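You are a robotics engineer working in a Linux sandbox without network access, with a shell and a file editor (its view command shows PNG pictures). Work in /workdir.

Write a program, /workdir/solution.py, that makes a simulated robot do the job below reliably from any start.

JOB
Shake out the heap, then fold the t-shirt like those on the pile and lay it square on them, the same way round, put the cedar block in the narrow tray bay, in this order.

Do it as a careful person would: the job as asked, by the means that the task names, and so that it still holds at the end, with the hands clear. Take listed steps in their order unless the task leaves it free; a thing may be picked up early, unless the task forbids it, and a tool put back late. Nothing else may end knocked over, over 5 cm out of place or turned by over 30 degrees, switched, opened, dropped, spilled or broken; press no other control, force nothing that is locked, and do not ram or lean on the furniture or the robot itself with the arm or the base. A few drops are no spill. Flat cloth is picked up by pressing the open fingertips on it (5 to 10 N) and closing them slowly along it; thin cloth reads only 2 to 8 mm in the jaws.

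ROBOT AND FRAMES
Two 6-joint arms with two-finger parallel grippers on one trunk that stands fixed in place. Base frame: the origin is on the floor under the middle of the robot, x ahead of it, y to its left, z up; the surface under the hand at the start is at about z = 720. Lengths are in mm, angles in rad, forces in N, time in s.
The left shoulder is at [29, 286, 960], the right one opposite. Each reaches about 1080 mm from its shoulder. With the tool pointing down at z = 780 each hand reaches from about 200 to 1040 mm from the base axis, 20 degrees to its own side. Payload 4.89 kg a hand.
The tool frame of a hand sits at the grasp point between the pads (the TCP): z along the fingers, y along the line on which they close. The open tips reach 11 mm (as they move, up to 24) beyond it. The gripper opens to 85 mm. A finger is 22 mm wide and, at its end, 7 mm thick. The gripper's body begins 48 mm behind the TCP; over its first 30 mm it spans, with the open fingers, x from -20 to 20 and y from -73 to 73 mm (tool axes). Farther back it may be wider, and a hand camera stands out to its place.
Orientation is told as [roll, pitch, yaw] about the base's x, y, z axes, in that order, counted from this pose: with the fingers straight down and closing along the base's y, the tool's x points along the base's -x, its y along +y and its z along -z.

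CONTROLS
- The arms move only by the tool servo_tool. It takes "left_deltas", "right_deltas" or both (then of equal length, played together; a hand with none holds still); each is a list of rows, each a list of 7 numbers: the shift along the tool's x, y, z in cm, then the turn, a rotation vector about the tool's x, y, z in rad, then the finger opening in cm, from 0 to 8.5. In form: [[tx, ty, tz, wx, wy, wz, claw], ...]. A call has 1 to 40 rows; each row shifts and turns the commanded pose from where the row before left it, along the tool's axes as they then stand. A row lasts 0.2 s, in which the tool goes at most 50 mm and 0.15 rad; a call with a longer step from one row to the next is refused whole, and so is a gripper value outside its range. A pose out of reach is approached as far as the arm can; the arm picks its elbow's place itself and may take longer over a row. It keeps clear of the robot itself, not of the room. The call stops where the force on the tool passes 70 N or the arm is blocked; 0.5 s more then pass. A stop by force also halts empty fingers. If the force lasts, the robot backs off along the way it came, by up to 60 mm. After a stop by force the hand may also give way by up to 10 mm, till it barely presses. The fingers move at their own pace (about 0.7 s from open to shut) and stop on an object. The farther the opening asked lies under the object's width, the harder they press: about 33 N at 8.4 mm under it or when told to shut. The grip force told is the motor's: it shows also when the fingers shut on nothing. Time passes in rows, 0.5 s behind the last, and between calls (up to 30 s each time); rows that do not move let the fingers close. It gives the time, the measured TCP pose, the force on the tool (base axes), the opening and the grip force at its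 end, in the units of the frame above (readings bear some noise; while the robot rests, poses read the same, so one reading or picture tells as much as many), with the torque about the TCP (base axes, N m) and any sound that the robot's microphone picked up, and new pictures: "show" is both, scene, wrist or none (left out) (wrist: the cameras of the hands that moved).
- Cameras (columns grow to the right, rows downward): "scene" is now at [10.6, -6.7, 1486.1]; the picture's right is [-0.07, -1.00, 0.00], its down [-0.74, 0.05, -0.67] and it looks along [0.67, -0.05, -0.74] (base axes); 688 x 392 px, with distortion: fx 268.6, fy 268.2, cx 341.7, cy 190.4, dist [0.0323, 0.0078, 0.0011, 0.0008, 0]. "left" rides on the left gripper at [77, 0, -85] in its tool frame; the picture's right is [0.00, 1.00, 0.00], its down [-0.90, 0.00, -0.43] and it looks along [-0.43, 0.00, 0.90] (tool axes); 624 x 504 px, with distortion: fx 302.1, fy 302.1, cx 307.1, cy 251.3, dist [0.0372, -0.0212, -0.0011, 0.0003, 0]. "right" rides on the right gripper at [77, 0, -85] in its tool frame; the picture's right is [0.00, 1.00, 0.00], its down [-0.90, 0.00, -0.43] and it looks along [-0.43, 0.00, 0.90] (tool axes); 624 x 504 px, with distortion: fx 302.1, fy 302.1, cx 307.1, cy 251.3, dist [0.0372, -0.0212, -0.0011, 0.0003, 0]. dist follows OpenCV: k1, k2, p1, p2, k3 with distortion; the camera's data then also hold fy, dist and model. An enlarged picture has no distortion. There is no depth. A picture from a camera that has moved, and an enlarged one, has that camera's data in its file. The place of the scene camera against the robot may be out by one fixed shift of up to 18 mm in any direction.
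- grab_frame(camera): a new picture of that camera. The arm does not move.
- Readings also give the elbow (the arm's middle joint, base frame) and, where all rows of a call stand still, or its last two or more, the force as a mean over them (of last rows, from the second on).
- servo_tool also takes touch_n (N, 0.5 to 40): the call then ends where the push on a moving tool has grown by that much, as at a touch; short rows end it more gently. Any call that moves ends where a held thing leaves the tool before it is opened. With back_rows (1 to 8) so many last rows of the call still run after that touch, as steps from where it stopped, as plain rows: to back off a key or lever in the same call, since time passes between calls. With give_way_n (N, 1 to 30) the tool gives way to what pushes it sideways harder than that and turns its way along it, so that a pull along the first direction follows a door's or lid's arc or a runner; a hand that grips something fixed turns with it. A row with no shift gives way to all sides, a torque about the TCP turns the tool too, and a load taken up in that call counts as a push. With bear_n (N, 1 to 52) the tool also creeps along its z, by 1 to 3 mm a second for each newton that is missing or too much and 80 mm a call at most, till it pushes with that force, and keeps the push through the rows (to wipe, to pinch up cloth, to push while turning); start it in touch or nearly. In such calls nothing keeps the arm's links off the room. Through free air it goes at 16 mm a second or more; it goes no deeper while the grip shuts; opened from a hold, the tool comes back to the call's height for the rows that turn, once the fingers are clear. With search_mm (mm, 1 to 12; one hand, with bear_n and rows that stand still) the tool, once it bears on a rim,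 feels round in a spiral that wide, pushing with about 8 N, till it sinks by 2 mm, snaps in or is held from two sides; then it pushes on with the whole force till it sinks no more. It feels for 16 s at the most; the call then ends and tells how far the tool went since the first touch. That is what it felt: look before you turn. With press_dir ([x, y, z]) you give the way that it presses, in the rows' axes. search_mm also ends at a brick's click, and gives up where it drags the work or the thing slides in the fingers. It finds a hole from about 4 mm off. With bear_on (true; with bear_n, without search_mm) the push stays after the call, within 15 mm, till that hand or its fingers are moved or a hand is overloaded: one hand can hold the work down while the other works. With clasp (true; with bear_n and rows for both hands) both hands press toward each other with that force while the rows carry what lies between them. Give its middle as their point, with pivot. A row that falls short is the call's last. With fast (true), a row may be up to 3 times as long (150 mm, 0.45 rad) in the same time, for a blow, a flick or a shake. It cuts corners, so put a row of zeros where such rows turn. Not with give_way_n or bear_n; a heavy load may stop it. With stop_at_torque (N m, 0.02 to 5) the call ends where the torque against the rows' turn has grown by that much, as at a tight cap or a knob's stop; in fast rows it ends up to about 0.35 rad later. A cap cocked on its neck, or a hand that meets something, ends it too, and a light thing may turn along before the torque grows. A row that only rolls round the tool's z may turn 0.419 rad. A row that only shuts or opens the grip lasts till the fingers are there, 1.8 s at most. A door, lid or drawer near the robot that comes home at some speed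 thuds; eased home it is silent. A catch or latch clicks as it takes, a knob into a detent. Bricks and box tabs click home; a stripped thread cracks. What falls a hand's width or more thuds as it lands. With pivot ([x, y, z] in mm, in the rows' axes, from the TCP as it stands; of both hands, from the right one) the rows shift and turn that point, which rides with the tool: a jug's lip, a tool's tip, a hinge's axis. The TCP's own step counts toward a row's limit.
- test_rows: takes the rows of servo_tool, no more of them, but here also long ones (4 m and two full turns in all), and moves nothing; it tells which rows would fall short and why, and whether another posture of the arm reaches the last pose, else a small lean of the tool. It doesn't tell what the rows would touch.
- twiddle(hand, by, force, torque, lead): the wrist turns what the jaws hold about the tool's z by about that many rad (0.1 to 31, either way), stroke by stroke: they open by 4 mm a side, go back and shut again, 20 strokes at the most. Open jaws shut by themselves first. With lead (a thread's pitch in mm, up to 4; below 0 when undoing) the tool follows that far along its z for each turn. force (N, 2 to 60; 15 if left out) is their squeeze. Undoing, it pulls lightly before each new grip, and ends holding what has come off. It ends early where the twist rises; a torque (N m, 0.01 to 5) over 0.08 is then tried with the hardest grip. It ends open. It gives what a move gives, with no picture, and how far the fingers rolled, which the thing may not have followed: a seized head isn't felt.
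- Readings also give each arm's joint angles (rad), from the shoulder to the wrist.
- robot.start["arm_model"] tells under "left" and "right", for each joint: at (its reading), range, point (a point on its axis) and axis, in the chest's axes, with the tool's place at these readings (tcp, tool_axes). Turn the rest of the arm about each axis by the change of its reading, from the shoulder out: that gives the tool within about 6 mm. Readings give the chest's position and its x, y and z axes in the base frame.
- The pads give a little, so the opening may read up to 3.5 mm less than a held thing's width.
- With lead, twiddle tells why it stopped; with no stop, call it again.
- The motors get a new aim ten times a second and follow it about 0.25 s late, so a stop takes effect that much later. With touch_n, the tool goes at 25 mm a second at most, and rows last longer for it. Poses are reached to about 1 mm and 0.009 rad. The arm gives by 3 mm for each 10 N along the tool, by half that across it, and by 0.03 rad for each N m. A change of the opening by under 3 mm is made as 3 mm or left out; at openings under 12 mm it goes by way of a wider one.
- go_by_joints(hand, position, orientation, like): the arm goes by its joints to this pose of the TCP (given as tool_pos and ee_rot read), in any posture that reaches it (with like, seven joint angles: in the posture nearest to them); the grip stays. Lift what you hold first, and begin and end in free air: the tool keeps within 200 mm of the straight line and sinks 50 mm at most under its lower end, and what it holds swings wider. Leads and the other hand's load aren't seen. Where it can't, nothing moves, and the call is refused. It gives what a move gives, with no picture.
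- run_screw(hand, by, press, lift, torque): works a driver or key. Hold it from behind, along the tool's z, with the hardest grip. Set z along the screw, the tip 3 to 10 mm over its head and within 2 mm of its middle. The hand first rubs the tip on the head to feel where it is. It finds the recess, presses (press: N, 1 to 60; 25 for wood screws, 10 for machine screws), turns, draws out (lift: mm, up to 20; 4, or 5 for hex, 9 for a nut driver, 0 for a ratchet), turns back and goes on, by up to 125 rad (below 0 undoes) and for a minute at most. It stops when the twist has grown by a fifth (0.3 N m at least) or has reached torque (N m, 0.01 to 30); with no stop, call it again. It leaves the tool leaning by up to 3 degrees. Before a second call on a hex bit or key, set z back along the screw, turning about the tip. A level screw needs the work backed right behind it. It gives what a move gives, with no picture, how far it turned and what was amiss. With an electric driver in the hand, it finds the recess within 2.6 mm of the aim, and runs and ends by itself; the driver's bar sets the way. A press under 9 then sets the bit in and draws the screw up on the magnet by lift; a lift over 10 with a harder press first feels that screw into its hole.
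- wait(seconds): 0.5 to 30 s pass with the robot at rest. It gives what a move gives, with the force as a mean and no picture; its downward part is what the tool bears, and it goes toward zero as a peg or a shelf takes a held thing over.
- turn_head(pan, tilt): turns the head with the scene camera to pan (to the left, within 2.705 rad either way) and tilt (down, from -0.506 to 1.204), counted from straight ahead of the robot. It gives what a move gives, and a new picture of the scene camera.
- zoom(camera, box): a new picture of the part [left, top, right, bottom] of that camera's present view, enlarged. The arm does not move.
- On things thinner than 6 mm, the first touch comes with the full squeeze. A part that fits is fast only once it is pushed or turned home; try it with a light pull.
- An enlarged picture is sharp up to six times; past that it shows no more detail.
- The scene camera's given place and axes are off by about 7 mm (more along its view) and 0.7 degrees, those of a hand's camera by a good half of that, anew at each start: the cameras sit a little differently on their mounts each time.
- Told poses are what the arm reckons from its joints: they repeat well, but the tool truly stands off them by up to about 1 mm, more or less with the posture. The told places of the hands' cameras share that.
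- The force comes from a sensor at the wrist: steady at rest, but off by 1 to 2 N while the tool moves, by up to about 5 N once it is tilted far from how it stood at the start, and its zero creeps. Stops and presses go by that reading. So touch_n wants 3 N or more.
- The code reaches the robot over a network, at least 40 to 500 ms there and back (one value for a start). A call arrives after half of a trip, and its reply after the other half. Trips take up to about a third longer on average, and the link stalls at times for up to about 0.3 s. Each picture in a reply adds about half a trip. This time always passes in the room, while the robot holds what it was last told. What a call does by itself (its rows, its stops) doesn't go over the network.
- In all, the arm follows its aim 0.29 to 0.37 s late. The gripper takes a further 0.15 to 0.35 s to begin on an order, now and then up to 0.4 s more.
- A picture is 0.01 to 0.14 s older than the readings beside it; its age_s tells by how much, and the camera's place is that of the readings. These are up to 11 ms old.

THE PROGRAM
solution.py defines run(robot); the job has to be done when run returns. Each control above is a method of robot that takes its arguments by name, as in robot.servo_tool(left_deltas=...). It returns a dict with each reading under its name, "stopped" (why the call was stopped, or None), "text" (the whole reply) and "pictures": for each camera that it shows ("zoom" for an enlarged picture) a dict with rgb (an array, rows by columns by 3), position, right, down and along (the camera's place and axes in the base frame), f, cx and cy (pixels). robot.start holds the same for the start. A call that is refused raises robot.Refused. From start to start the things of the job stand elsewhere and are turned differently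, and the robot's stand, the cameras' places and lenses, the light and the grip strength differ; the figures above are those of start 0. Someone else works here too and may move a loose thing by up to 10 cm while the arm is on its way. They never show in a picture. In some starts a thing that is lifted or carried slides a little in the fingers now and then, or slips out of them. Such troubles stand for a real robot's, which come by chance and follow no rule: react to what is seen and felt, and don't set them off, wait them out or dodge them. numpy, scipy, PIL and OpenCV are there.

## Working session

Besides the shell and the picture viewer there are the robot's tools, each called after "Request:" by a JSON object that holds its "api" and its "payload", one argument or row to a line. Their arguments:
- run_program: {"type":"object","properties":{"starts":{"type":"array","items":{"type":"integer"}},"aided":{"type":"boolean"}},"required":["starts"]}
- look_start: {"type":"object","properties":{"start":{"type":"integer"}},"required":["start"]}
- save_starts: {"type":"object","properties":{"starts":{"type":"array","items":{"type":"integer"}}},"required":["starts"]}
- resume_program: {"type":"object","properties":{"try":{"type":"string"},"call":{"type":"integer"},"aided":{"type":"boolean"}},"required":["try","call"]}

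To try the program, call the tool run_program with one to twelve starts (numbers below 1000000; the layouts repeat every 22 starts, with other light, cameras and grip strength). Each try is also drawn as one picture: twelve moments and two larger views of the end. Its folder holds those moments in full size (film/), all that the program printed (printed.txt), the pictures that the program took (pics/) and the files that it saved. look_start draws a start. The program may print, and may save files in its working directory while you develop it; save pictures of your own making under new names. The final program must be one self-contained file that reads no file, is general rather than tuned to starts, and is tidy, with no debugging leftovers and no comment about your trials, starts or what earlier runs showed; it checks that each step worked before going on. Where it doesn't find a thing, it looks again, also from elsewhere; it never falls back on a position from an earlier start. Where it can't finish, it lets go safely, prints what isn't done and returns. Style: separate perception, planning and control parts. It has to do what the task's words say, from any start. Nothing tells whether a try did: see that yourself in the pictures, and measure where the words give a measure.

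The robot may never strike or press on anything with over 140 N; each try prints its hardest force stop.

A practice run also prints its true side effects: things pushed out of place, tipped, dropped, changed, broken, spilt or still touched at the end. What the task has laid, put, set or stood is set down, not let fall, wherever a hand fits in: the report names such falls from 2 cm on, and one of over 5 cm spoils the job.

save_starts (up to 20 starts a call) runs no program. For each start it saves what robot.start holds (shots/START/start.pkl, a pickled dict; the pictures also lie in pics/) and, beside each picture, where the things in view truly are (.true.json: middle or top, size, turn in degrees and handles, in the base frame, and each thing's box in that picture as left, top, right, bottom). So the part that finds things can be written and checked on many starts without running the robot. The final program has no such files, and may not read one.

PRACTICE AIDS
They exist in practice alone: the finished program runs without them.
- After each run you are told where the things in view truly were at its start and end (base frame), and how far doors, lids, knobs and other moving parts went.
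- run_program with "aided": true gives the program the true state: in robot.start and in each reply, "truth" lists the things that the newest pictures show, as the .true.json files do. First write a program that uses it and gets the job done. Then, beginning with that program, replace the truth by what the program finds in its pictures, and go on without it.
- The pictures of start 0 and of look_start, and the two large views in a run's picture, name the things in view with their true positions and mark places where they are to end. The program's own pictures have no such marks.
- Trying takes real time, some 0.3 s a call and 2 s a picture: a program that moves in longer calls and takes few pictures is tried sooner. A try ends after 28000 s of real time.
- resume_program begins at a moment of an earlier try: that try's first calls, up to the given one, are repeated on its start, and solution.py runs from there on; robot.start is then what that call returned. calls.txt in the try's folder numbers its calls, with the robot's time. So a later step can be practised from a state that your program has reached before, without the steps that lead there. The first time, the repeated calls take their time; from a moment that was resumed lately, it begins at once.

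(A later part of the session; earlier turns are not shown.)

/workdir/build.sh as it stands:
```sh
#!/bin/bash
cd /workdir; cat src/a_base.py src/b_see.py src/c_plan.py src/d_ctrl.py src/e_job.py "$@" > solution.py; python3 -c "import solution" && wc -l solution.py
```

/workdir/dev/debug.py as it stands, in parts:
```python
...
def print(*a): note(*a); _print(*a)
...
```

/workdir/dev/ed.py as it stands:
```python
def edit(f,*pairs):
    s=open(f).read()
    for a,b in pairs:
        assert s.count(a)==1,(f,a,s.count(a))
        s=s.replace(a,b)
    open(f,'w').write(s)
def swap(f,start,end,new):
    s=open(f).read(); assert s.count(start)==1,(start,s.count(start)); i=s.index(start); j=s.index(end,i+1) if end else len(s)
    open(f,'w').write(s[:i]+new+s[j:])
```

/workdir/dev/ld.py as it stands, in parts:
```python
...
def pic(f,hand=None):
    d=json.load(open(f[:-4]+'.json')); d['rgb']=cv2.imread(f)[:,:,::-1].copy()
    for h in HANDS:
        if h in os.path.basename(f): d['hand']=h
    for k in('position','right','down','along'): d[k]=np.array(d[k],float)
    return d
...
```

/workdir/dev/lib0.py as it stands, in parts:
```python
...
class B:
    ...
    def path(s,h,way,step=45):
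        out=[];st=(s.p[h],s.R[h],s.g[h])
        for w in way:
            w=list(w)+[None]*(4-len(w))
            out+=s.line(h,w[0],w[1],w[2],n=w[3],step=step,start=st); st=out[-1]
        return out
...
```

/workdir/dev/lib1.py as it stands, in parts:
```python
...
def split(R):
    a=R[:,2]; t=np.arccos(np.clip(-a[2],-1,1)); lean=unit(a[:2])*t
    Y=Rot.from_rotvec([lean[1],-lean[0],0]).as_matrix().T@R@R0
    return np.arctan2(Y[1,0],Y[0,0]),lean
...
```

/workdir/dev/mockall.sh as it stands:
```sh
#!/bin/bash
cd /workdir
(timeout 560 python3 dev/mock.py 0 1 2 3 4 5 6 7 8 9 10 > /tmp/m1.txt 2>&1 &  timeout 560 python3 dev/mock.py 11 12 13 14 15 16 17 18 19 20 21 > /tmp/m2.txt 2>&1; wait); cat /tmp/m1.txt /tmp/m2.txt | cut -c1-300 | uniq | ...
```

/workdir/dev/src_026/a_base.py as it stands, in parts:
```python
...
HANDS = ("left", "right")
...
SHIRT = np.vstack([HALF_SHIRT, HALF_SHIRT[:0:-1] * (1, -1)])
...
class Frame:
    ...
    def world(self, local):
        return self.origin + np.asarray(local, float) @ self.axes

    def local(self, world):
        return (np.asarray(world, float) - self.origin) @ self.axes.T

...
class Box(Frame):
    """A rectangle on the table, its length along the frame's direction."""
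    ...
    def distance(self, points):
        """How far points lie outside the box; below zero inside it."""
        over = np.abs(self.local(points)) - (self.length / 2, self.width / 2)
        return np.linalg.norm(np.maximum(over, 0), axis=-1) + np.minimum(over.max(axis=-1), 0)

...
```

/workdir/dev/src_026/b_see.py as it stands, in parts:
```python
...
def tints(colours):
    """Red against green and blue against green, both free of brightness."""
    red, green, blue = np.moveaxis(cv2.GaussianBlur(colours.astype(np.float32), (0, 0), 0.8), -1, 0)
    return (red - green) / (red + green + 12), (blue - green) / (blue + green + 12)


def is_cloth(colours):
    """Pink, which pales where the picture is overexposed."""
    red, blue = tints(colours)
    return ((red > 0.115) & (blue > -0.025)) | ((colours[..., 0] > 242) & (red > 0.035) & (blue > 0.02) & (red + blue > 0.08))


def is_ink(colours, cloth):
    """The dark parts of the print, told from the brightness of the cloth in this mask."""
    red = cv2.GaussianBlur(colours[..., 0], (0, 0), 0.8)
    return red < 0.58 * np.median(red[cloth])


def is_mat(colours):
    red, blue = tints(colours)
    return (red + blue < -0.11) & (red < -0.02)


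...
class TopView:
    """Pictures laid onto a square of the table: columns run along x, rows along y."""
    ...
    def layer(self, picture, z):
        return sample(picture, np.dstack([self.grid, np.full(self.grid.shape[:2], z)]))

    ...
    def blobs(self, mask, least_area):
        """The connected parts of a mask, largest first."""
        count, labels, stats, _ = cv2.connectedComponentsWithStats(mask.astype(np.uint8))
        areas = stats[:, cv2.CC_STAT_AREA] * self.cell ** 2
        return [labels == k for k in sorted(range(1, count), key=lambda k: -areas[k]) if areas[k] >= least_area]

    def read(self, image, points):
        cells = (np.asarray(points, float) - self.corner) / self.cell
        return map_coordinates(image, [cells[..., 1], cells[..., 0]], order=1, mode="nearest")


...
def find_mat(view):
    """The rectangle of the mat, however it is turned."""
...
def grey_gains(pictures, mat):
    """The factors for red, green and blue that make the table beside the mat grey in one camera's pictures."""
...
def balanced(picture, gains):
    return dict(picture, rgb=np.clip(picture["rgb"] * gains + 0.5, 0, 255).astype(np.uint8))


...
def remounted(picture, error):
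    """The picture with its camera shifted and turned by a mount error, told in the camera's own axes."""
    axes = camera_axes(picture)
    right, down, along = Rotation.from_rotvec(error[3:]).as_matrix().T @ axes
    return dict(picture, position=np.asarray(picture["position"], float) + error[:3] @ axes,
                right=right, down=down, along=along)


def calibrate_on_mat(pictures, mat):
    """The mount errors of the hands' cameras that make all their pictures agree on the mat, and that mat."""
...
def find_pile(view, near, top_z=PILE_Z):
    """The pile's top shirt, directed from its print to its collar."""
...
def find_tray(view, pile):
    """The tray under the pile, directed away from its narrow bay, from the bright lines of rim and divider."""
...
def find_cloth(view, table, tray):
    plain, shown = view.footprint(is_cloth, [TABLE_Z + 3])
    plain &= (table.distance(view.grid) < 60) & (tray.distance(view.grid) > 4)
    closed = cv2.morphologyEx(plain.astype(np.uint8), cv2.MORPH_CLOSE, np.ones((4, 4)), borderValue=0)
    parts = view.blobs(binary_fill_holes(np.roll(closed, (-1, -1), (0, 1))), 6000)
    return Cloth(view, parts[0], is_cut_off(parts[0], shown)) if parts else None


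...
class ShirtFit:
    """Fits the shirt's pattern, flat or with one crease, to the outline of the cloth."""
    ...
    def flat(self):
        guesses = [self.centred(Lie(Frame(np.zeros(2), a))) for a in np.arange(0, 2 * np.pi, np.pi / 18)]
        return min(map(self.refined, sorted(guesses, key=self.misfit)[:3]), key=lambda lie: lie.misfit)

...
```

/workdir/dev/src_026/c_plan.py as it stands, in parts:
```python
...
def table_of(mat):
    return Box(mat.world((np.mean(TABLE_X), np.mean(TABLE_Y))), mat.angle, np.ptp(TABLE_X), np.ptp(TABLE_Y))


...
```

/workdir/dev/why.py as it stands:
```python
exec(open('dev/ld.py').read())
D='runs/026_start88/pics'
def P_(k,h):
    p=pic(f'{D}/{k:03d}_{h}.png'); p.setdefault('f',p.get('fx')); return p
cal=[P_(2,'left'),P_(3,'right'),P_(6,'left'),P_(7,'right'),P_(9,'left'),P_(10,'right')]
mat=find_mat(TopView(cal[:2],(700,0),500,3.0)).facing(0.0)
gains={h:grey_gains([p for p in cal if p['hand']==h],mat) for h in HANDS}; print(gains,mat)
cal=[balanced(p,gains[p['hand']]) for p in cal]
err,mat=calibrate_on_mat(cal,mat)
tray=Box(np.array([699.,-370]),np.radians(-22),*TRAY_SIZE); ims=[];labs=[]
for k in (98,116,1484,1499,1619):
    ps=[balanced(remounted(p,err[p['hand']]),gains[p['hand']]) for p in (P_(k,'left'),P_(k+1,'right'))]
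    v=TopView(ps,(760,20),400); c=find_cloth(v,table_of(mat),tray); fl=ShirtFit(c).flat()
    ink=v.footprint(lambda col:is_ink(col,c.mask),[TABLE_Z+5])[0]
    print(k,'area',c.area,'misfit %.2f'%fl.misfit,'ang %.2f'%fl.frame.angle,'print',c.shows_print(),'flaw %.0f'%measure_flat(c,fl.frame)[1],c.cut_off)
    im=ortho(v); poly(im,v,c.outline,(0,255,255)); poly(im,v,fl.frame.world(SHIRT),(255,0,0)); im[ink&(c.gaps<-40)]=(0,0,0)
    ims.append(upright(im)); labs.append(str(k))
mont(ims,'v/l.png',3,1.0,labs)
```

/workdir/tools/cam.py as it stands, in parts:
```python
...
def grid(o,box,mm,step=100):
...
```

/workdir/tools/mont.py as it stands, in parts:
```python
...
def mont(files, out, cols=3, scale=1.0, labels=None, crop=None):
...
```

View /workdir/v/l.png

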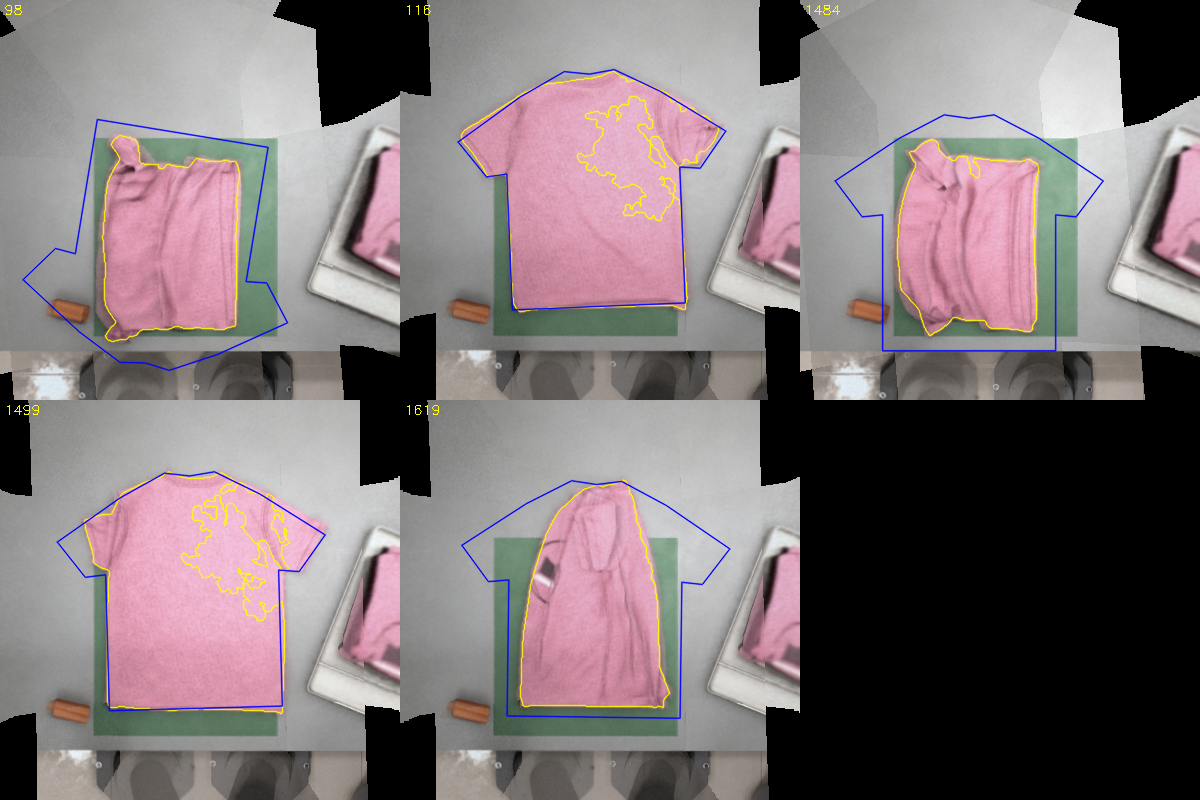

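View /workdir/v/ends026.png

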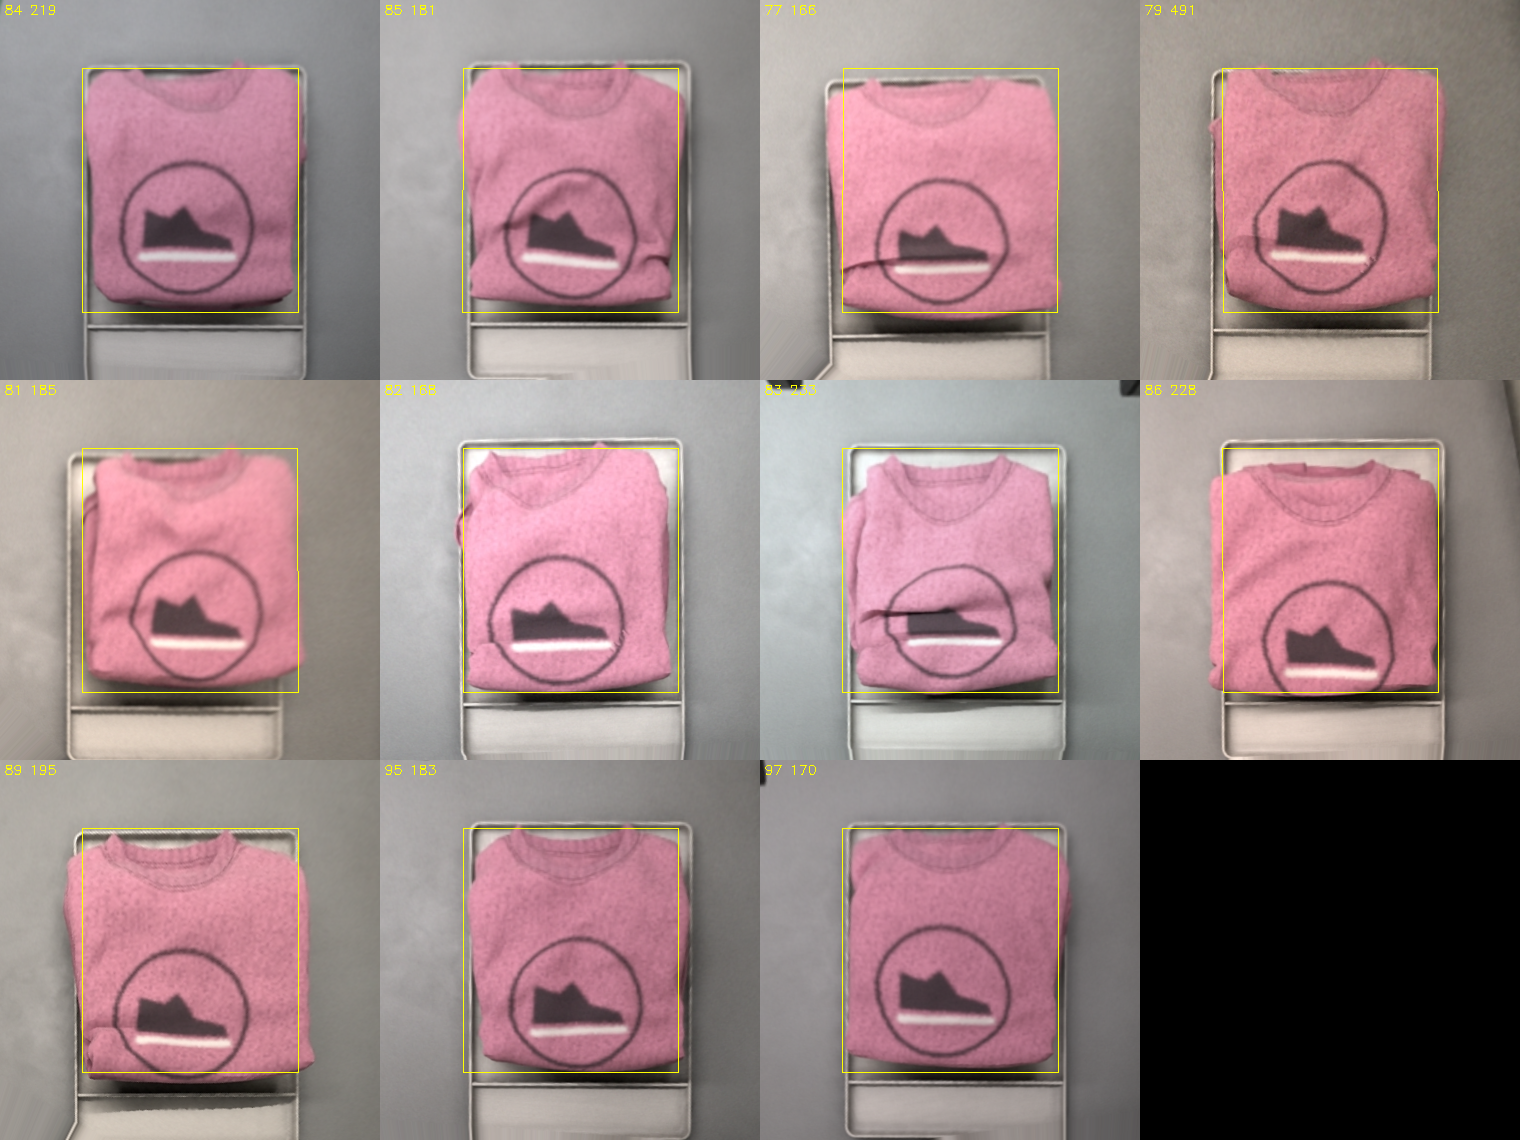

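```bash
cd /workdir; cat > dev/why2.py <<'E'
src=open('dev/why.py').read(); exec(src[:src.index('for k in (98')])
for k in (116,1499):
    ps=[balanced(remounted(p,err[p['hand']]),gains[p['hand']]) for p in (P_(k,'left'),P_(k+1,'right'))]
    v=TopView(ps,(760,20),400); c=find_cloth(v,table_of(mat),tray); fl=ShirtFit(c).flat()
    m=np.zeros(c.mask.shape,np.uint8); cv2.fillPoly(m,[((fl.frame.world(SHIRT)-v.corner)/2).astype(np.int32)],1)
    inner=cv2.erode(m,np.ones((25,25)))>0; outer=(cv2.dilate(m,np.ones((25,25)))==0)&(table_of(mat).distance(v.grid)<-20)&(tray.distance(v.grid)>40)
    for p in ps:
        col,free=v.layer(p,723); r,b=tints(col); miss=inner&free&~is_cloth(col); q=lambda a:np.percentile(a,[1,50,99]).round(3) if len(a) else None
        print(k,p['hand'],miss.sum(),'R',q(col[...,0][miss]),'red',q(r[miss]),'blue',q(b[miss]),'| bg red',q(r[outer&free&~is_mat(col)]),'blue',q(b[outer&free&~is_mat(col)]))
E
cat > dev/m89.py <<'E'
exec(open('dev/ld.py').read())
D='runs/026_start89/pics'
fs=sorted(glob.glob(D+'/*t.png'))
def P_(f):
    p=pic(f); p.setdefault('f',p.get('fx')); return p
cal=[P_(f) for f in fs if 0<int(os.path.basename(f)[:3])<12]
mat=find_mat(TopView(cal[:2],cal[0]['position'][:2],500,3.0))
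gains={h:grey_gains([p for p in cal if p['hand']==h],mat) for h in HANDS}
err,mat=calibrate_on_mat([balanced(p,gains[p['hand']]) for p in cal],mat)
for f in [f for f in fs if 'right' in f][-9:]:
    p=balanced(remounted(P_(f),err['right']),gains['right'])
    if p['position'][2]<1080: continue
    d=p['along']-0.25*p['down']; c=(p['position']+d*(780-p['position'][2])/d[2])[:2]
    v=TopView([p],c,340,1.0); top=find_pile(v,c); tray=top and find_tray(v,top)
    if not tray: continue
    pile=Box(tray.world((25,4)),tray.angle,244,215); out=[]
    for z in (770,780,790):
        m=binary_fill_holes(is_cloth(v.layer(p,z)[0])&(pile.distance(v.grid)<90)); part=v.blobs(cv2.morphologyEx(m.astype(np.uint8),cv2.MORPH_OPEN,np.ones((9,9))),25000)[0]
        out.append(np.ptp(pile.local(v.grid[part]),axis=0).round().tolist())
    print(os.path.basename(f),p['position'].round(),tray.origin.round(),out)
E
timeout 60 python3 dev/why2.py & timeout 60 python3 dev/m89.py > /tmp/m89.txt 2>&1; wait; cat /tmp/m89.txt
```

```text
{'left': array([1.        , 1.06666667, 1.10526316]), 'right': array([1.        , 0.98198198, 0.98412698])} Box(origin=array([686.        ,  48.99998474]), angle=np.float64(0.0), length=389.99993896484375, width=359.99993896484375)
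116 left 5927 R [214. 220. 226.] red [0.093 0.108 0.115] blue [0.057 0.063 0.068] | bg red [-0.026 -0.001  0.209] blue [-0.166 -0.002  0.006]
116 right 0 R None red None blue None | bg red [-0.017 -0.     0.014] blue [-0.036 -0.002  0.005]
1499 left 6250 R [166. 232. 238.] red [0.031 0.107 0.115] blue [0.011 0.062 0.068] | bg red [-0.03  -0.001  0.207] blue [-0.165 -0.002  0.006]
1499 right 76 R [166.75 175.   214.25] red [-0.003  0.035  0.113] blue [-0.002  0.013  0.041] | bg red [-0.018 -0.     0.009] blue [-0.036 -0.001  0.005]
164_right.png [ 811. -268. 1139.] [ 984. -247.] [[228.0, 204.0], [222.0, 198.0], [215.0, 193.0]]
174_right.png [ 598. -164. 1154.] [ 698. -130.] [[225.0, 205.0], [219.0, 199.0], [213.0, 194.0]]
185_right.png [ 595. -166. 1156.] [ 700. -131.] [[259.0, 247.0], [252.0, 241.0], [245.0, 234.0]]
195_right.png [ 817. -267. 1140.] [ 984. -245.] [[254.0, 250.0], [248.0, 244.0], [241.0, 237.0]]
```

```bash
cd /workdir; python3 - <<'E'
exec(open('dev/ed.py').read())
swap('src/b_see.py','def is_cloth(colours):','def is_ink(','''def is_cloth(colours):
    """Pink: reddish, or a paler red with some blue in it, which fades further where the picture is overexposed."""
    red, blue = tints(colours)
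    overexposed = (colours[..., 0] > 242) & (red > 0.035) & (blue > 0.02) & (red + blue > 0.08)
    return ((red > 0.115) & (blue > -0.025)) | ((red > 0.08) & (blue > 0.045)) | overexposed


''')
E
cat > dev/cmp.py <<'E'
exec(open('dev/ld.py').read())
def old(colours):
    red, blue = tints(colours)
    return ((red > 0.115) & (blue > -0.025)) | ((colours[..., 0] > 242) & (red > 0.035) & (blue > 0.02) & (red + blue > 0.08))
def P_(f):
    p=pic(f); p.setdefault('f',p.get('fx')); return p
t0=time.time(); n=0; worst=[]; rawmax=[]
for D in sorted(d for r in sys.argv[1:] for d in glob.glob(f'runs/{r}_*/pics')):
    if time.time()-t0>70: print('cut at',D); break
    fs=sorted(glob.glob(D+'/*.png')); num=lambda f:int(os.path.basename(f).split('_')[0])
    cal=[P_(f) for f in fs if 0<num(f)<13 and f.endswith('t.png')]
    if len(cal)<2: continue
    mat=find_mat(TopView(cal[:2],cal[0]['position'][:2],600,4.0))
    if not mat: continue
    g={h:grey_gains([p for p in cal if p['hand']==h],mat) if any(p['hand']==h for p in cal) else np.ones(3) for h in HANDS}
    g['scene']=grey_gains([P_(D+'/000_scene.png')],mat)
    for x in g.values(): rawmax.append(min((x[1]-1)/(x[1]+1)/0.08,(x[1]-x[2])/(x[1]+x[2])/0.045))
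    stray=added=0
    for f in [D+'/000_scene.png']+[f for f in fs if f.endswith('t.png') and num(f)>12][::6][:12]:
        p=P_(f); c=balanced(p,g[p.get('hand','scene')])['rgb']; a,b=old(c),is_cloth(c); n+=1
        added=max(added,int((b&~cv2.dilate(a.astype(np.uint8),np.ones((3,3))).astype(bool)).sum()))
    worst.append((added,D.split('/')[1]))
print(len(worst),'starts',n,'pictures; most pixels added beyond a 1 px rim:',sorted(worst)[::-1][:5],'raw cast share of threshold %.2f'%max(rawmax))
E
timeout 100 python3 dev/cmp.py 025 026 & timeout 100 python3 dev/cmp.py 020 021 022 019 018; wait; timeout 40 python3 dev/why.py
```

```text
24 starts 199 pictures; most pixels added beyond a 1 px rim: [(3089, '026_start88'), (251, '025_start70'), (223, '025_start74'), (182, '025_start71'), (144, '026_start85')] raw cast share of threshold 0.19
48 starts 372 pictures; most pixels added beyond a 1 px rim: [(1603, '022_start67'), (419, '020_start46'), (323, '018_start27'), (255, '022_start91'), (189, '018_start24')] raw cast share of threshold 0.24
{'left': array([1.        , 1.06666667, 1.10526316]), 'right': array([1.        , 0.98198198, 0.98412698])} Box(origin=array([686.        ,  48.99998474]), angle=np.float64(0.0), length=389.99993896484375, width=359.99993896484375)
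98 area 91324.0 misfit 2.01 ang 6.14 print False flaw 128 False
116 area 170948.0 misfit 0.05 ang 3.17 print False flaw 17 False
1484 area 89908.0 misfit 2.11 ang 3.18 print False flaw 173 False
1499 area 171032.0 misfit 0.08 ang 3.13 print False flaw 13 False
1619 area 104736.0 misfit 1.48 ang 0.37 print False flaw 159 False
```

View /workdir/v/l.png

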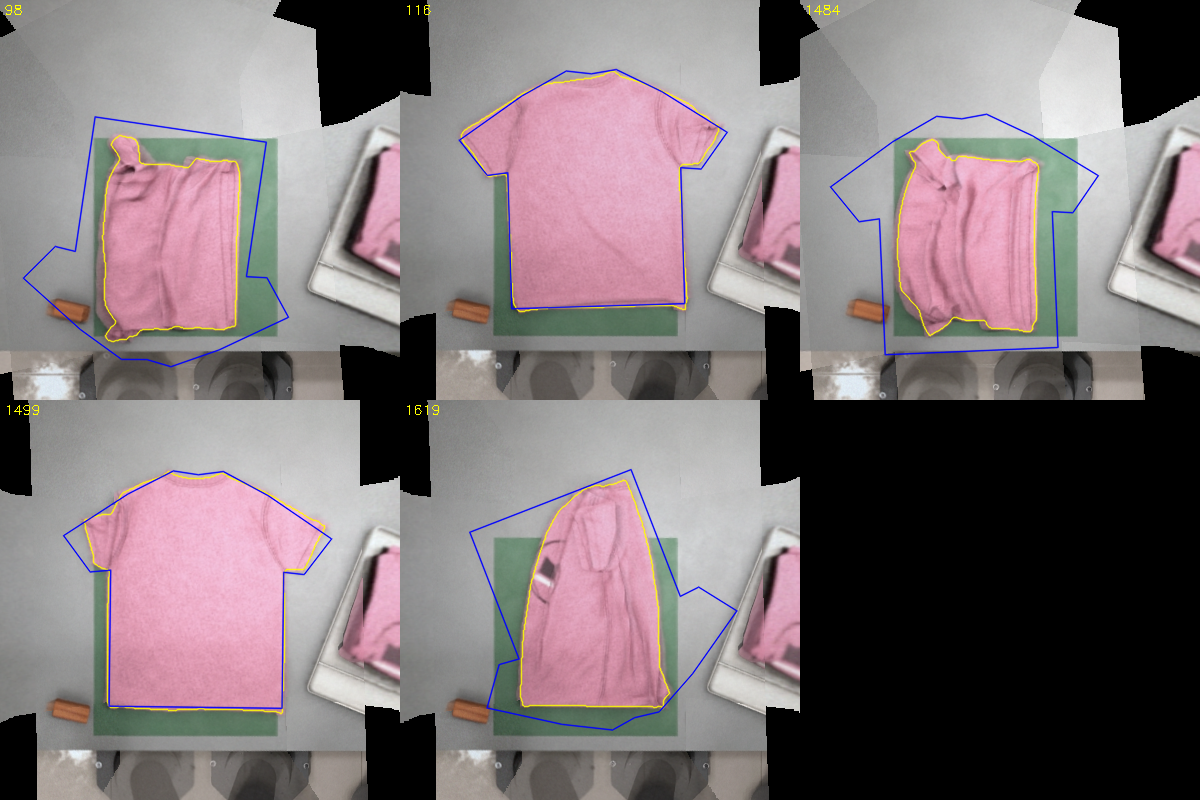

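```bash
cd /workdir; ./build.sh; cat > /tmp/c2.py <<'E'
src=open('dev/cmp.py').read(); exec(src[:src.index('t0=time.time()')]); ims=[];labs=[]
for D in ('runs/022_start67/pics','runs/020_start46/pics'):
    fs=sorted(glob.glob(D+'/*.png')); num=lambda f:int(os.path.basename(f).split('_')[0])
    cal=[P_(f) for f in fs if 0<num(f)<13 and f.endswith('t.png')]; mat=find_mat(TopView(cal[:2],cal[0]['position'][:2],600,4.0))
    g={h:grey_gains([p for p in cal if p['hand']==h],mat) for h in HANDS}; g['scene']=grey_gains([P_(D+'/000_scene.png')],mat); best=(-1,)
    for f in [D+'/000_scene.png']+[f for f in fs if f.endswith('t.png') and num(f)>12][::6][:12]:
        p=P_(f); c=balanced(p,g[p.get('hand','scene')])['rgb']; m=is_cloth(c)&~cv2.dilate(old(c).astype(np.uint8),np.ones((3,3))).astype(bool)
        if m.sum()>best[0]: im=c[:,:,::-1].copy(); im[m]=(255,0,0); best=(m.sum(),cv2.resize(im,(624,504)),f)
    ims.append(best[1]); labs.append(best[2][5:])
mont(ims,'v/l.png',2,1.0,labs)
E
timeout 40 python3 /tmp/c2.py; timeout 400 dev/mockall.sh | grep -v "^   " | cut -c1-130; ./build.sh; diff dev/solution_026.py solution.py; grep -n -i "debug\|truth\|open(\|trial" solution.py
```

```text
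2072 solution.py
0 t=306 cpu=18 last ['find'] 36 {'slide_tray:overhang': 60.47} blk [-143.   -0.] tray [-0. -0.]
1 t=306 cpu=14 last ['find'] 36 {'lay_away:r tray': 6.6, 'slide_tray:overhang': 107.64} blk [-144.   -0.] tray [ 0. -1.]
2 t=329 cpu=15 last ['find'] 39 {'slide_tray:overhang': 93.42} blk [-143.   -0.] tray [-0. -0.]
3 t=339 cpu=19 last ['find'] 41 {'fold_side:r table': 0.0, 'slide_tray:overhang': 72.56} blk [-142.   -0.] tray [0. 0.]
4 t=307 cpu=18 last ['find'] 36 {'slide_tray:overhang': 99.61} blk [-143.   -1.] tray [-1. -1.]
5 t=309 cpu=17 last ['find'] 36 {} blk [-143.   -0.] tray [-1.  0.]
6 t=310 cpu=13 last ['find'] 36 {'slide_tray:overhang': 99.97} blk [-143.   -1.] tray [ 1. -1.]
7 t=313 cpu=19 last ['find'] 36 {'slide_tray:overhang': 46.32} blk [-144.    0.] tray [-1. -1.]
8 t=321 cpu=18 last ['find'] 39 {'slide_tray:overhang': 74.77} blk [-142.   -0.] tray [-0.  0.]
9 t=324 cpu=19 last ['find'] 39 {'slide_tray:overhang': 56.14} blk [-143.    0.] tray [-0. -0.]
10 t=320 cpu=18 last ['find'] 39 {'slide_tray:overhang': 69.6} blk [-142.    0.] tray [-1. -0.]
11 t=307 cpu=18 last ['find'] 36 {'slide_tray:overhang': 115.5} blk [-144.   -2.] tray [ 1. -1.]
12 t=324 cpu=18 last ['find'] 39 {} blk [-143.    0.] tray [-0. -1.]
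13 t=318 cpu=18 last ['find'] 36 {'slide_tray:overhang': 125.31} blk [-144.   -0.] tray [ 0. -2.]
14 t=323 cpu=15 last ['find'] 39 {'slide_tray:overhang': 80.27} blk [-143.   -0.] tray [-0. -0.]
15 t=309 cpu=19 last ['find'] 36 {'slide_tray:overhang': 112.39} blk [-142.   40.] tray [-0.  0.]
16 t=322 cpu=18 last ['find'] 39 {'slide_tray:overhang': 49.13} blk [-143.    0.] tray [-0. -0.]
17 t=319 cpu=18 last ['find'] 36 {'slide_tray:overhang': 45.79} blk [-143.    0.] tray [-0. -0.]
18 t=340 cpu=20 last ['find'] 41 {'slide_tray:overhang': 73.93} blk [-142.    0.] tray [ 0. -0.]
19 t=323 cpu=16 last ['find'] 39 {'slide_tray:overhang': 66.11} blk [-143.    0.] tray [-0. -0.]
20 t=313 cpu=19 last ['find'] 36 {'slide_tray:overhang': 48.58} blk [-144.   -0.] tray [-0. -0.]
spreading goes on after: the shirt hangs the wrong way round
21 t=463 cpu=22 last ['find'] 55 {'slide_tray:overhang': 82.77} blk [-143.  -55.] tray [ 0. -0.]
2072 solution.py
211c211
<     """Pink, which pales where the picture is overexposed."""
---
>     """Pink: reddish, or a paler red with some blue in it, which fades further where the picture is overexposed."""
213c213,214
<     return ((red > 0.115) & (blue > -0.025)) | ((colours[..., 0] > 242) & (red > 0.035) & (blue > 0.02) & (red + blue > 0.08))
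---
>     overexposed = (colours[..., 0] > 242) & (red > 0.035) & (blue > 0.02) & (red + blue > 0.08)
>     return ((red > 0.115) & (blue > -0.025)) | ((red > 0.08) & (blue > 0.045)) | overexposed
```

View /workdir/v/l.png

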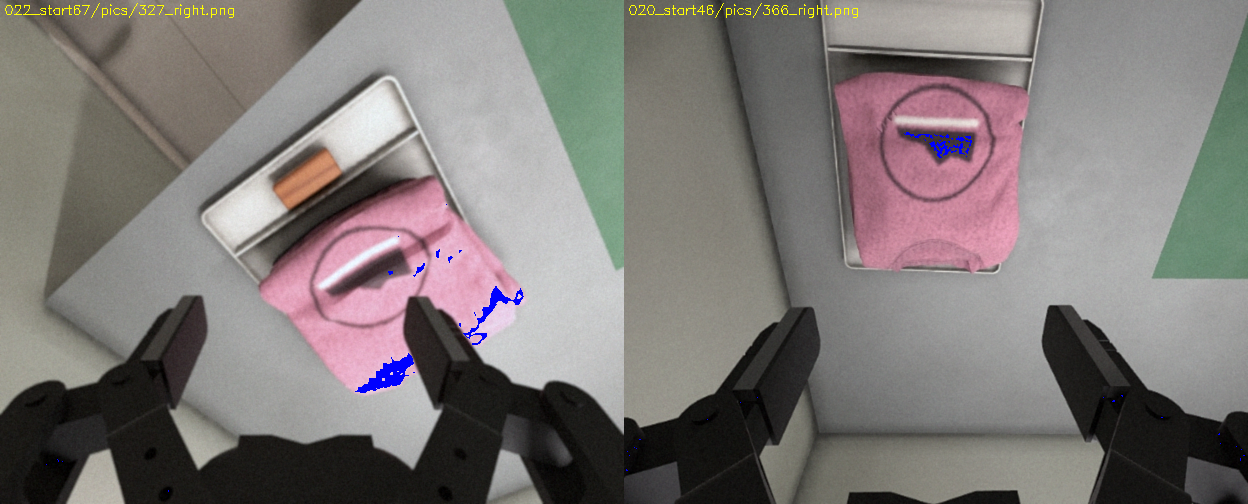

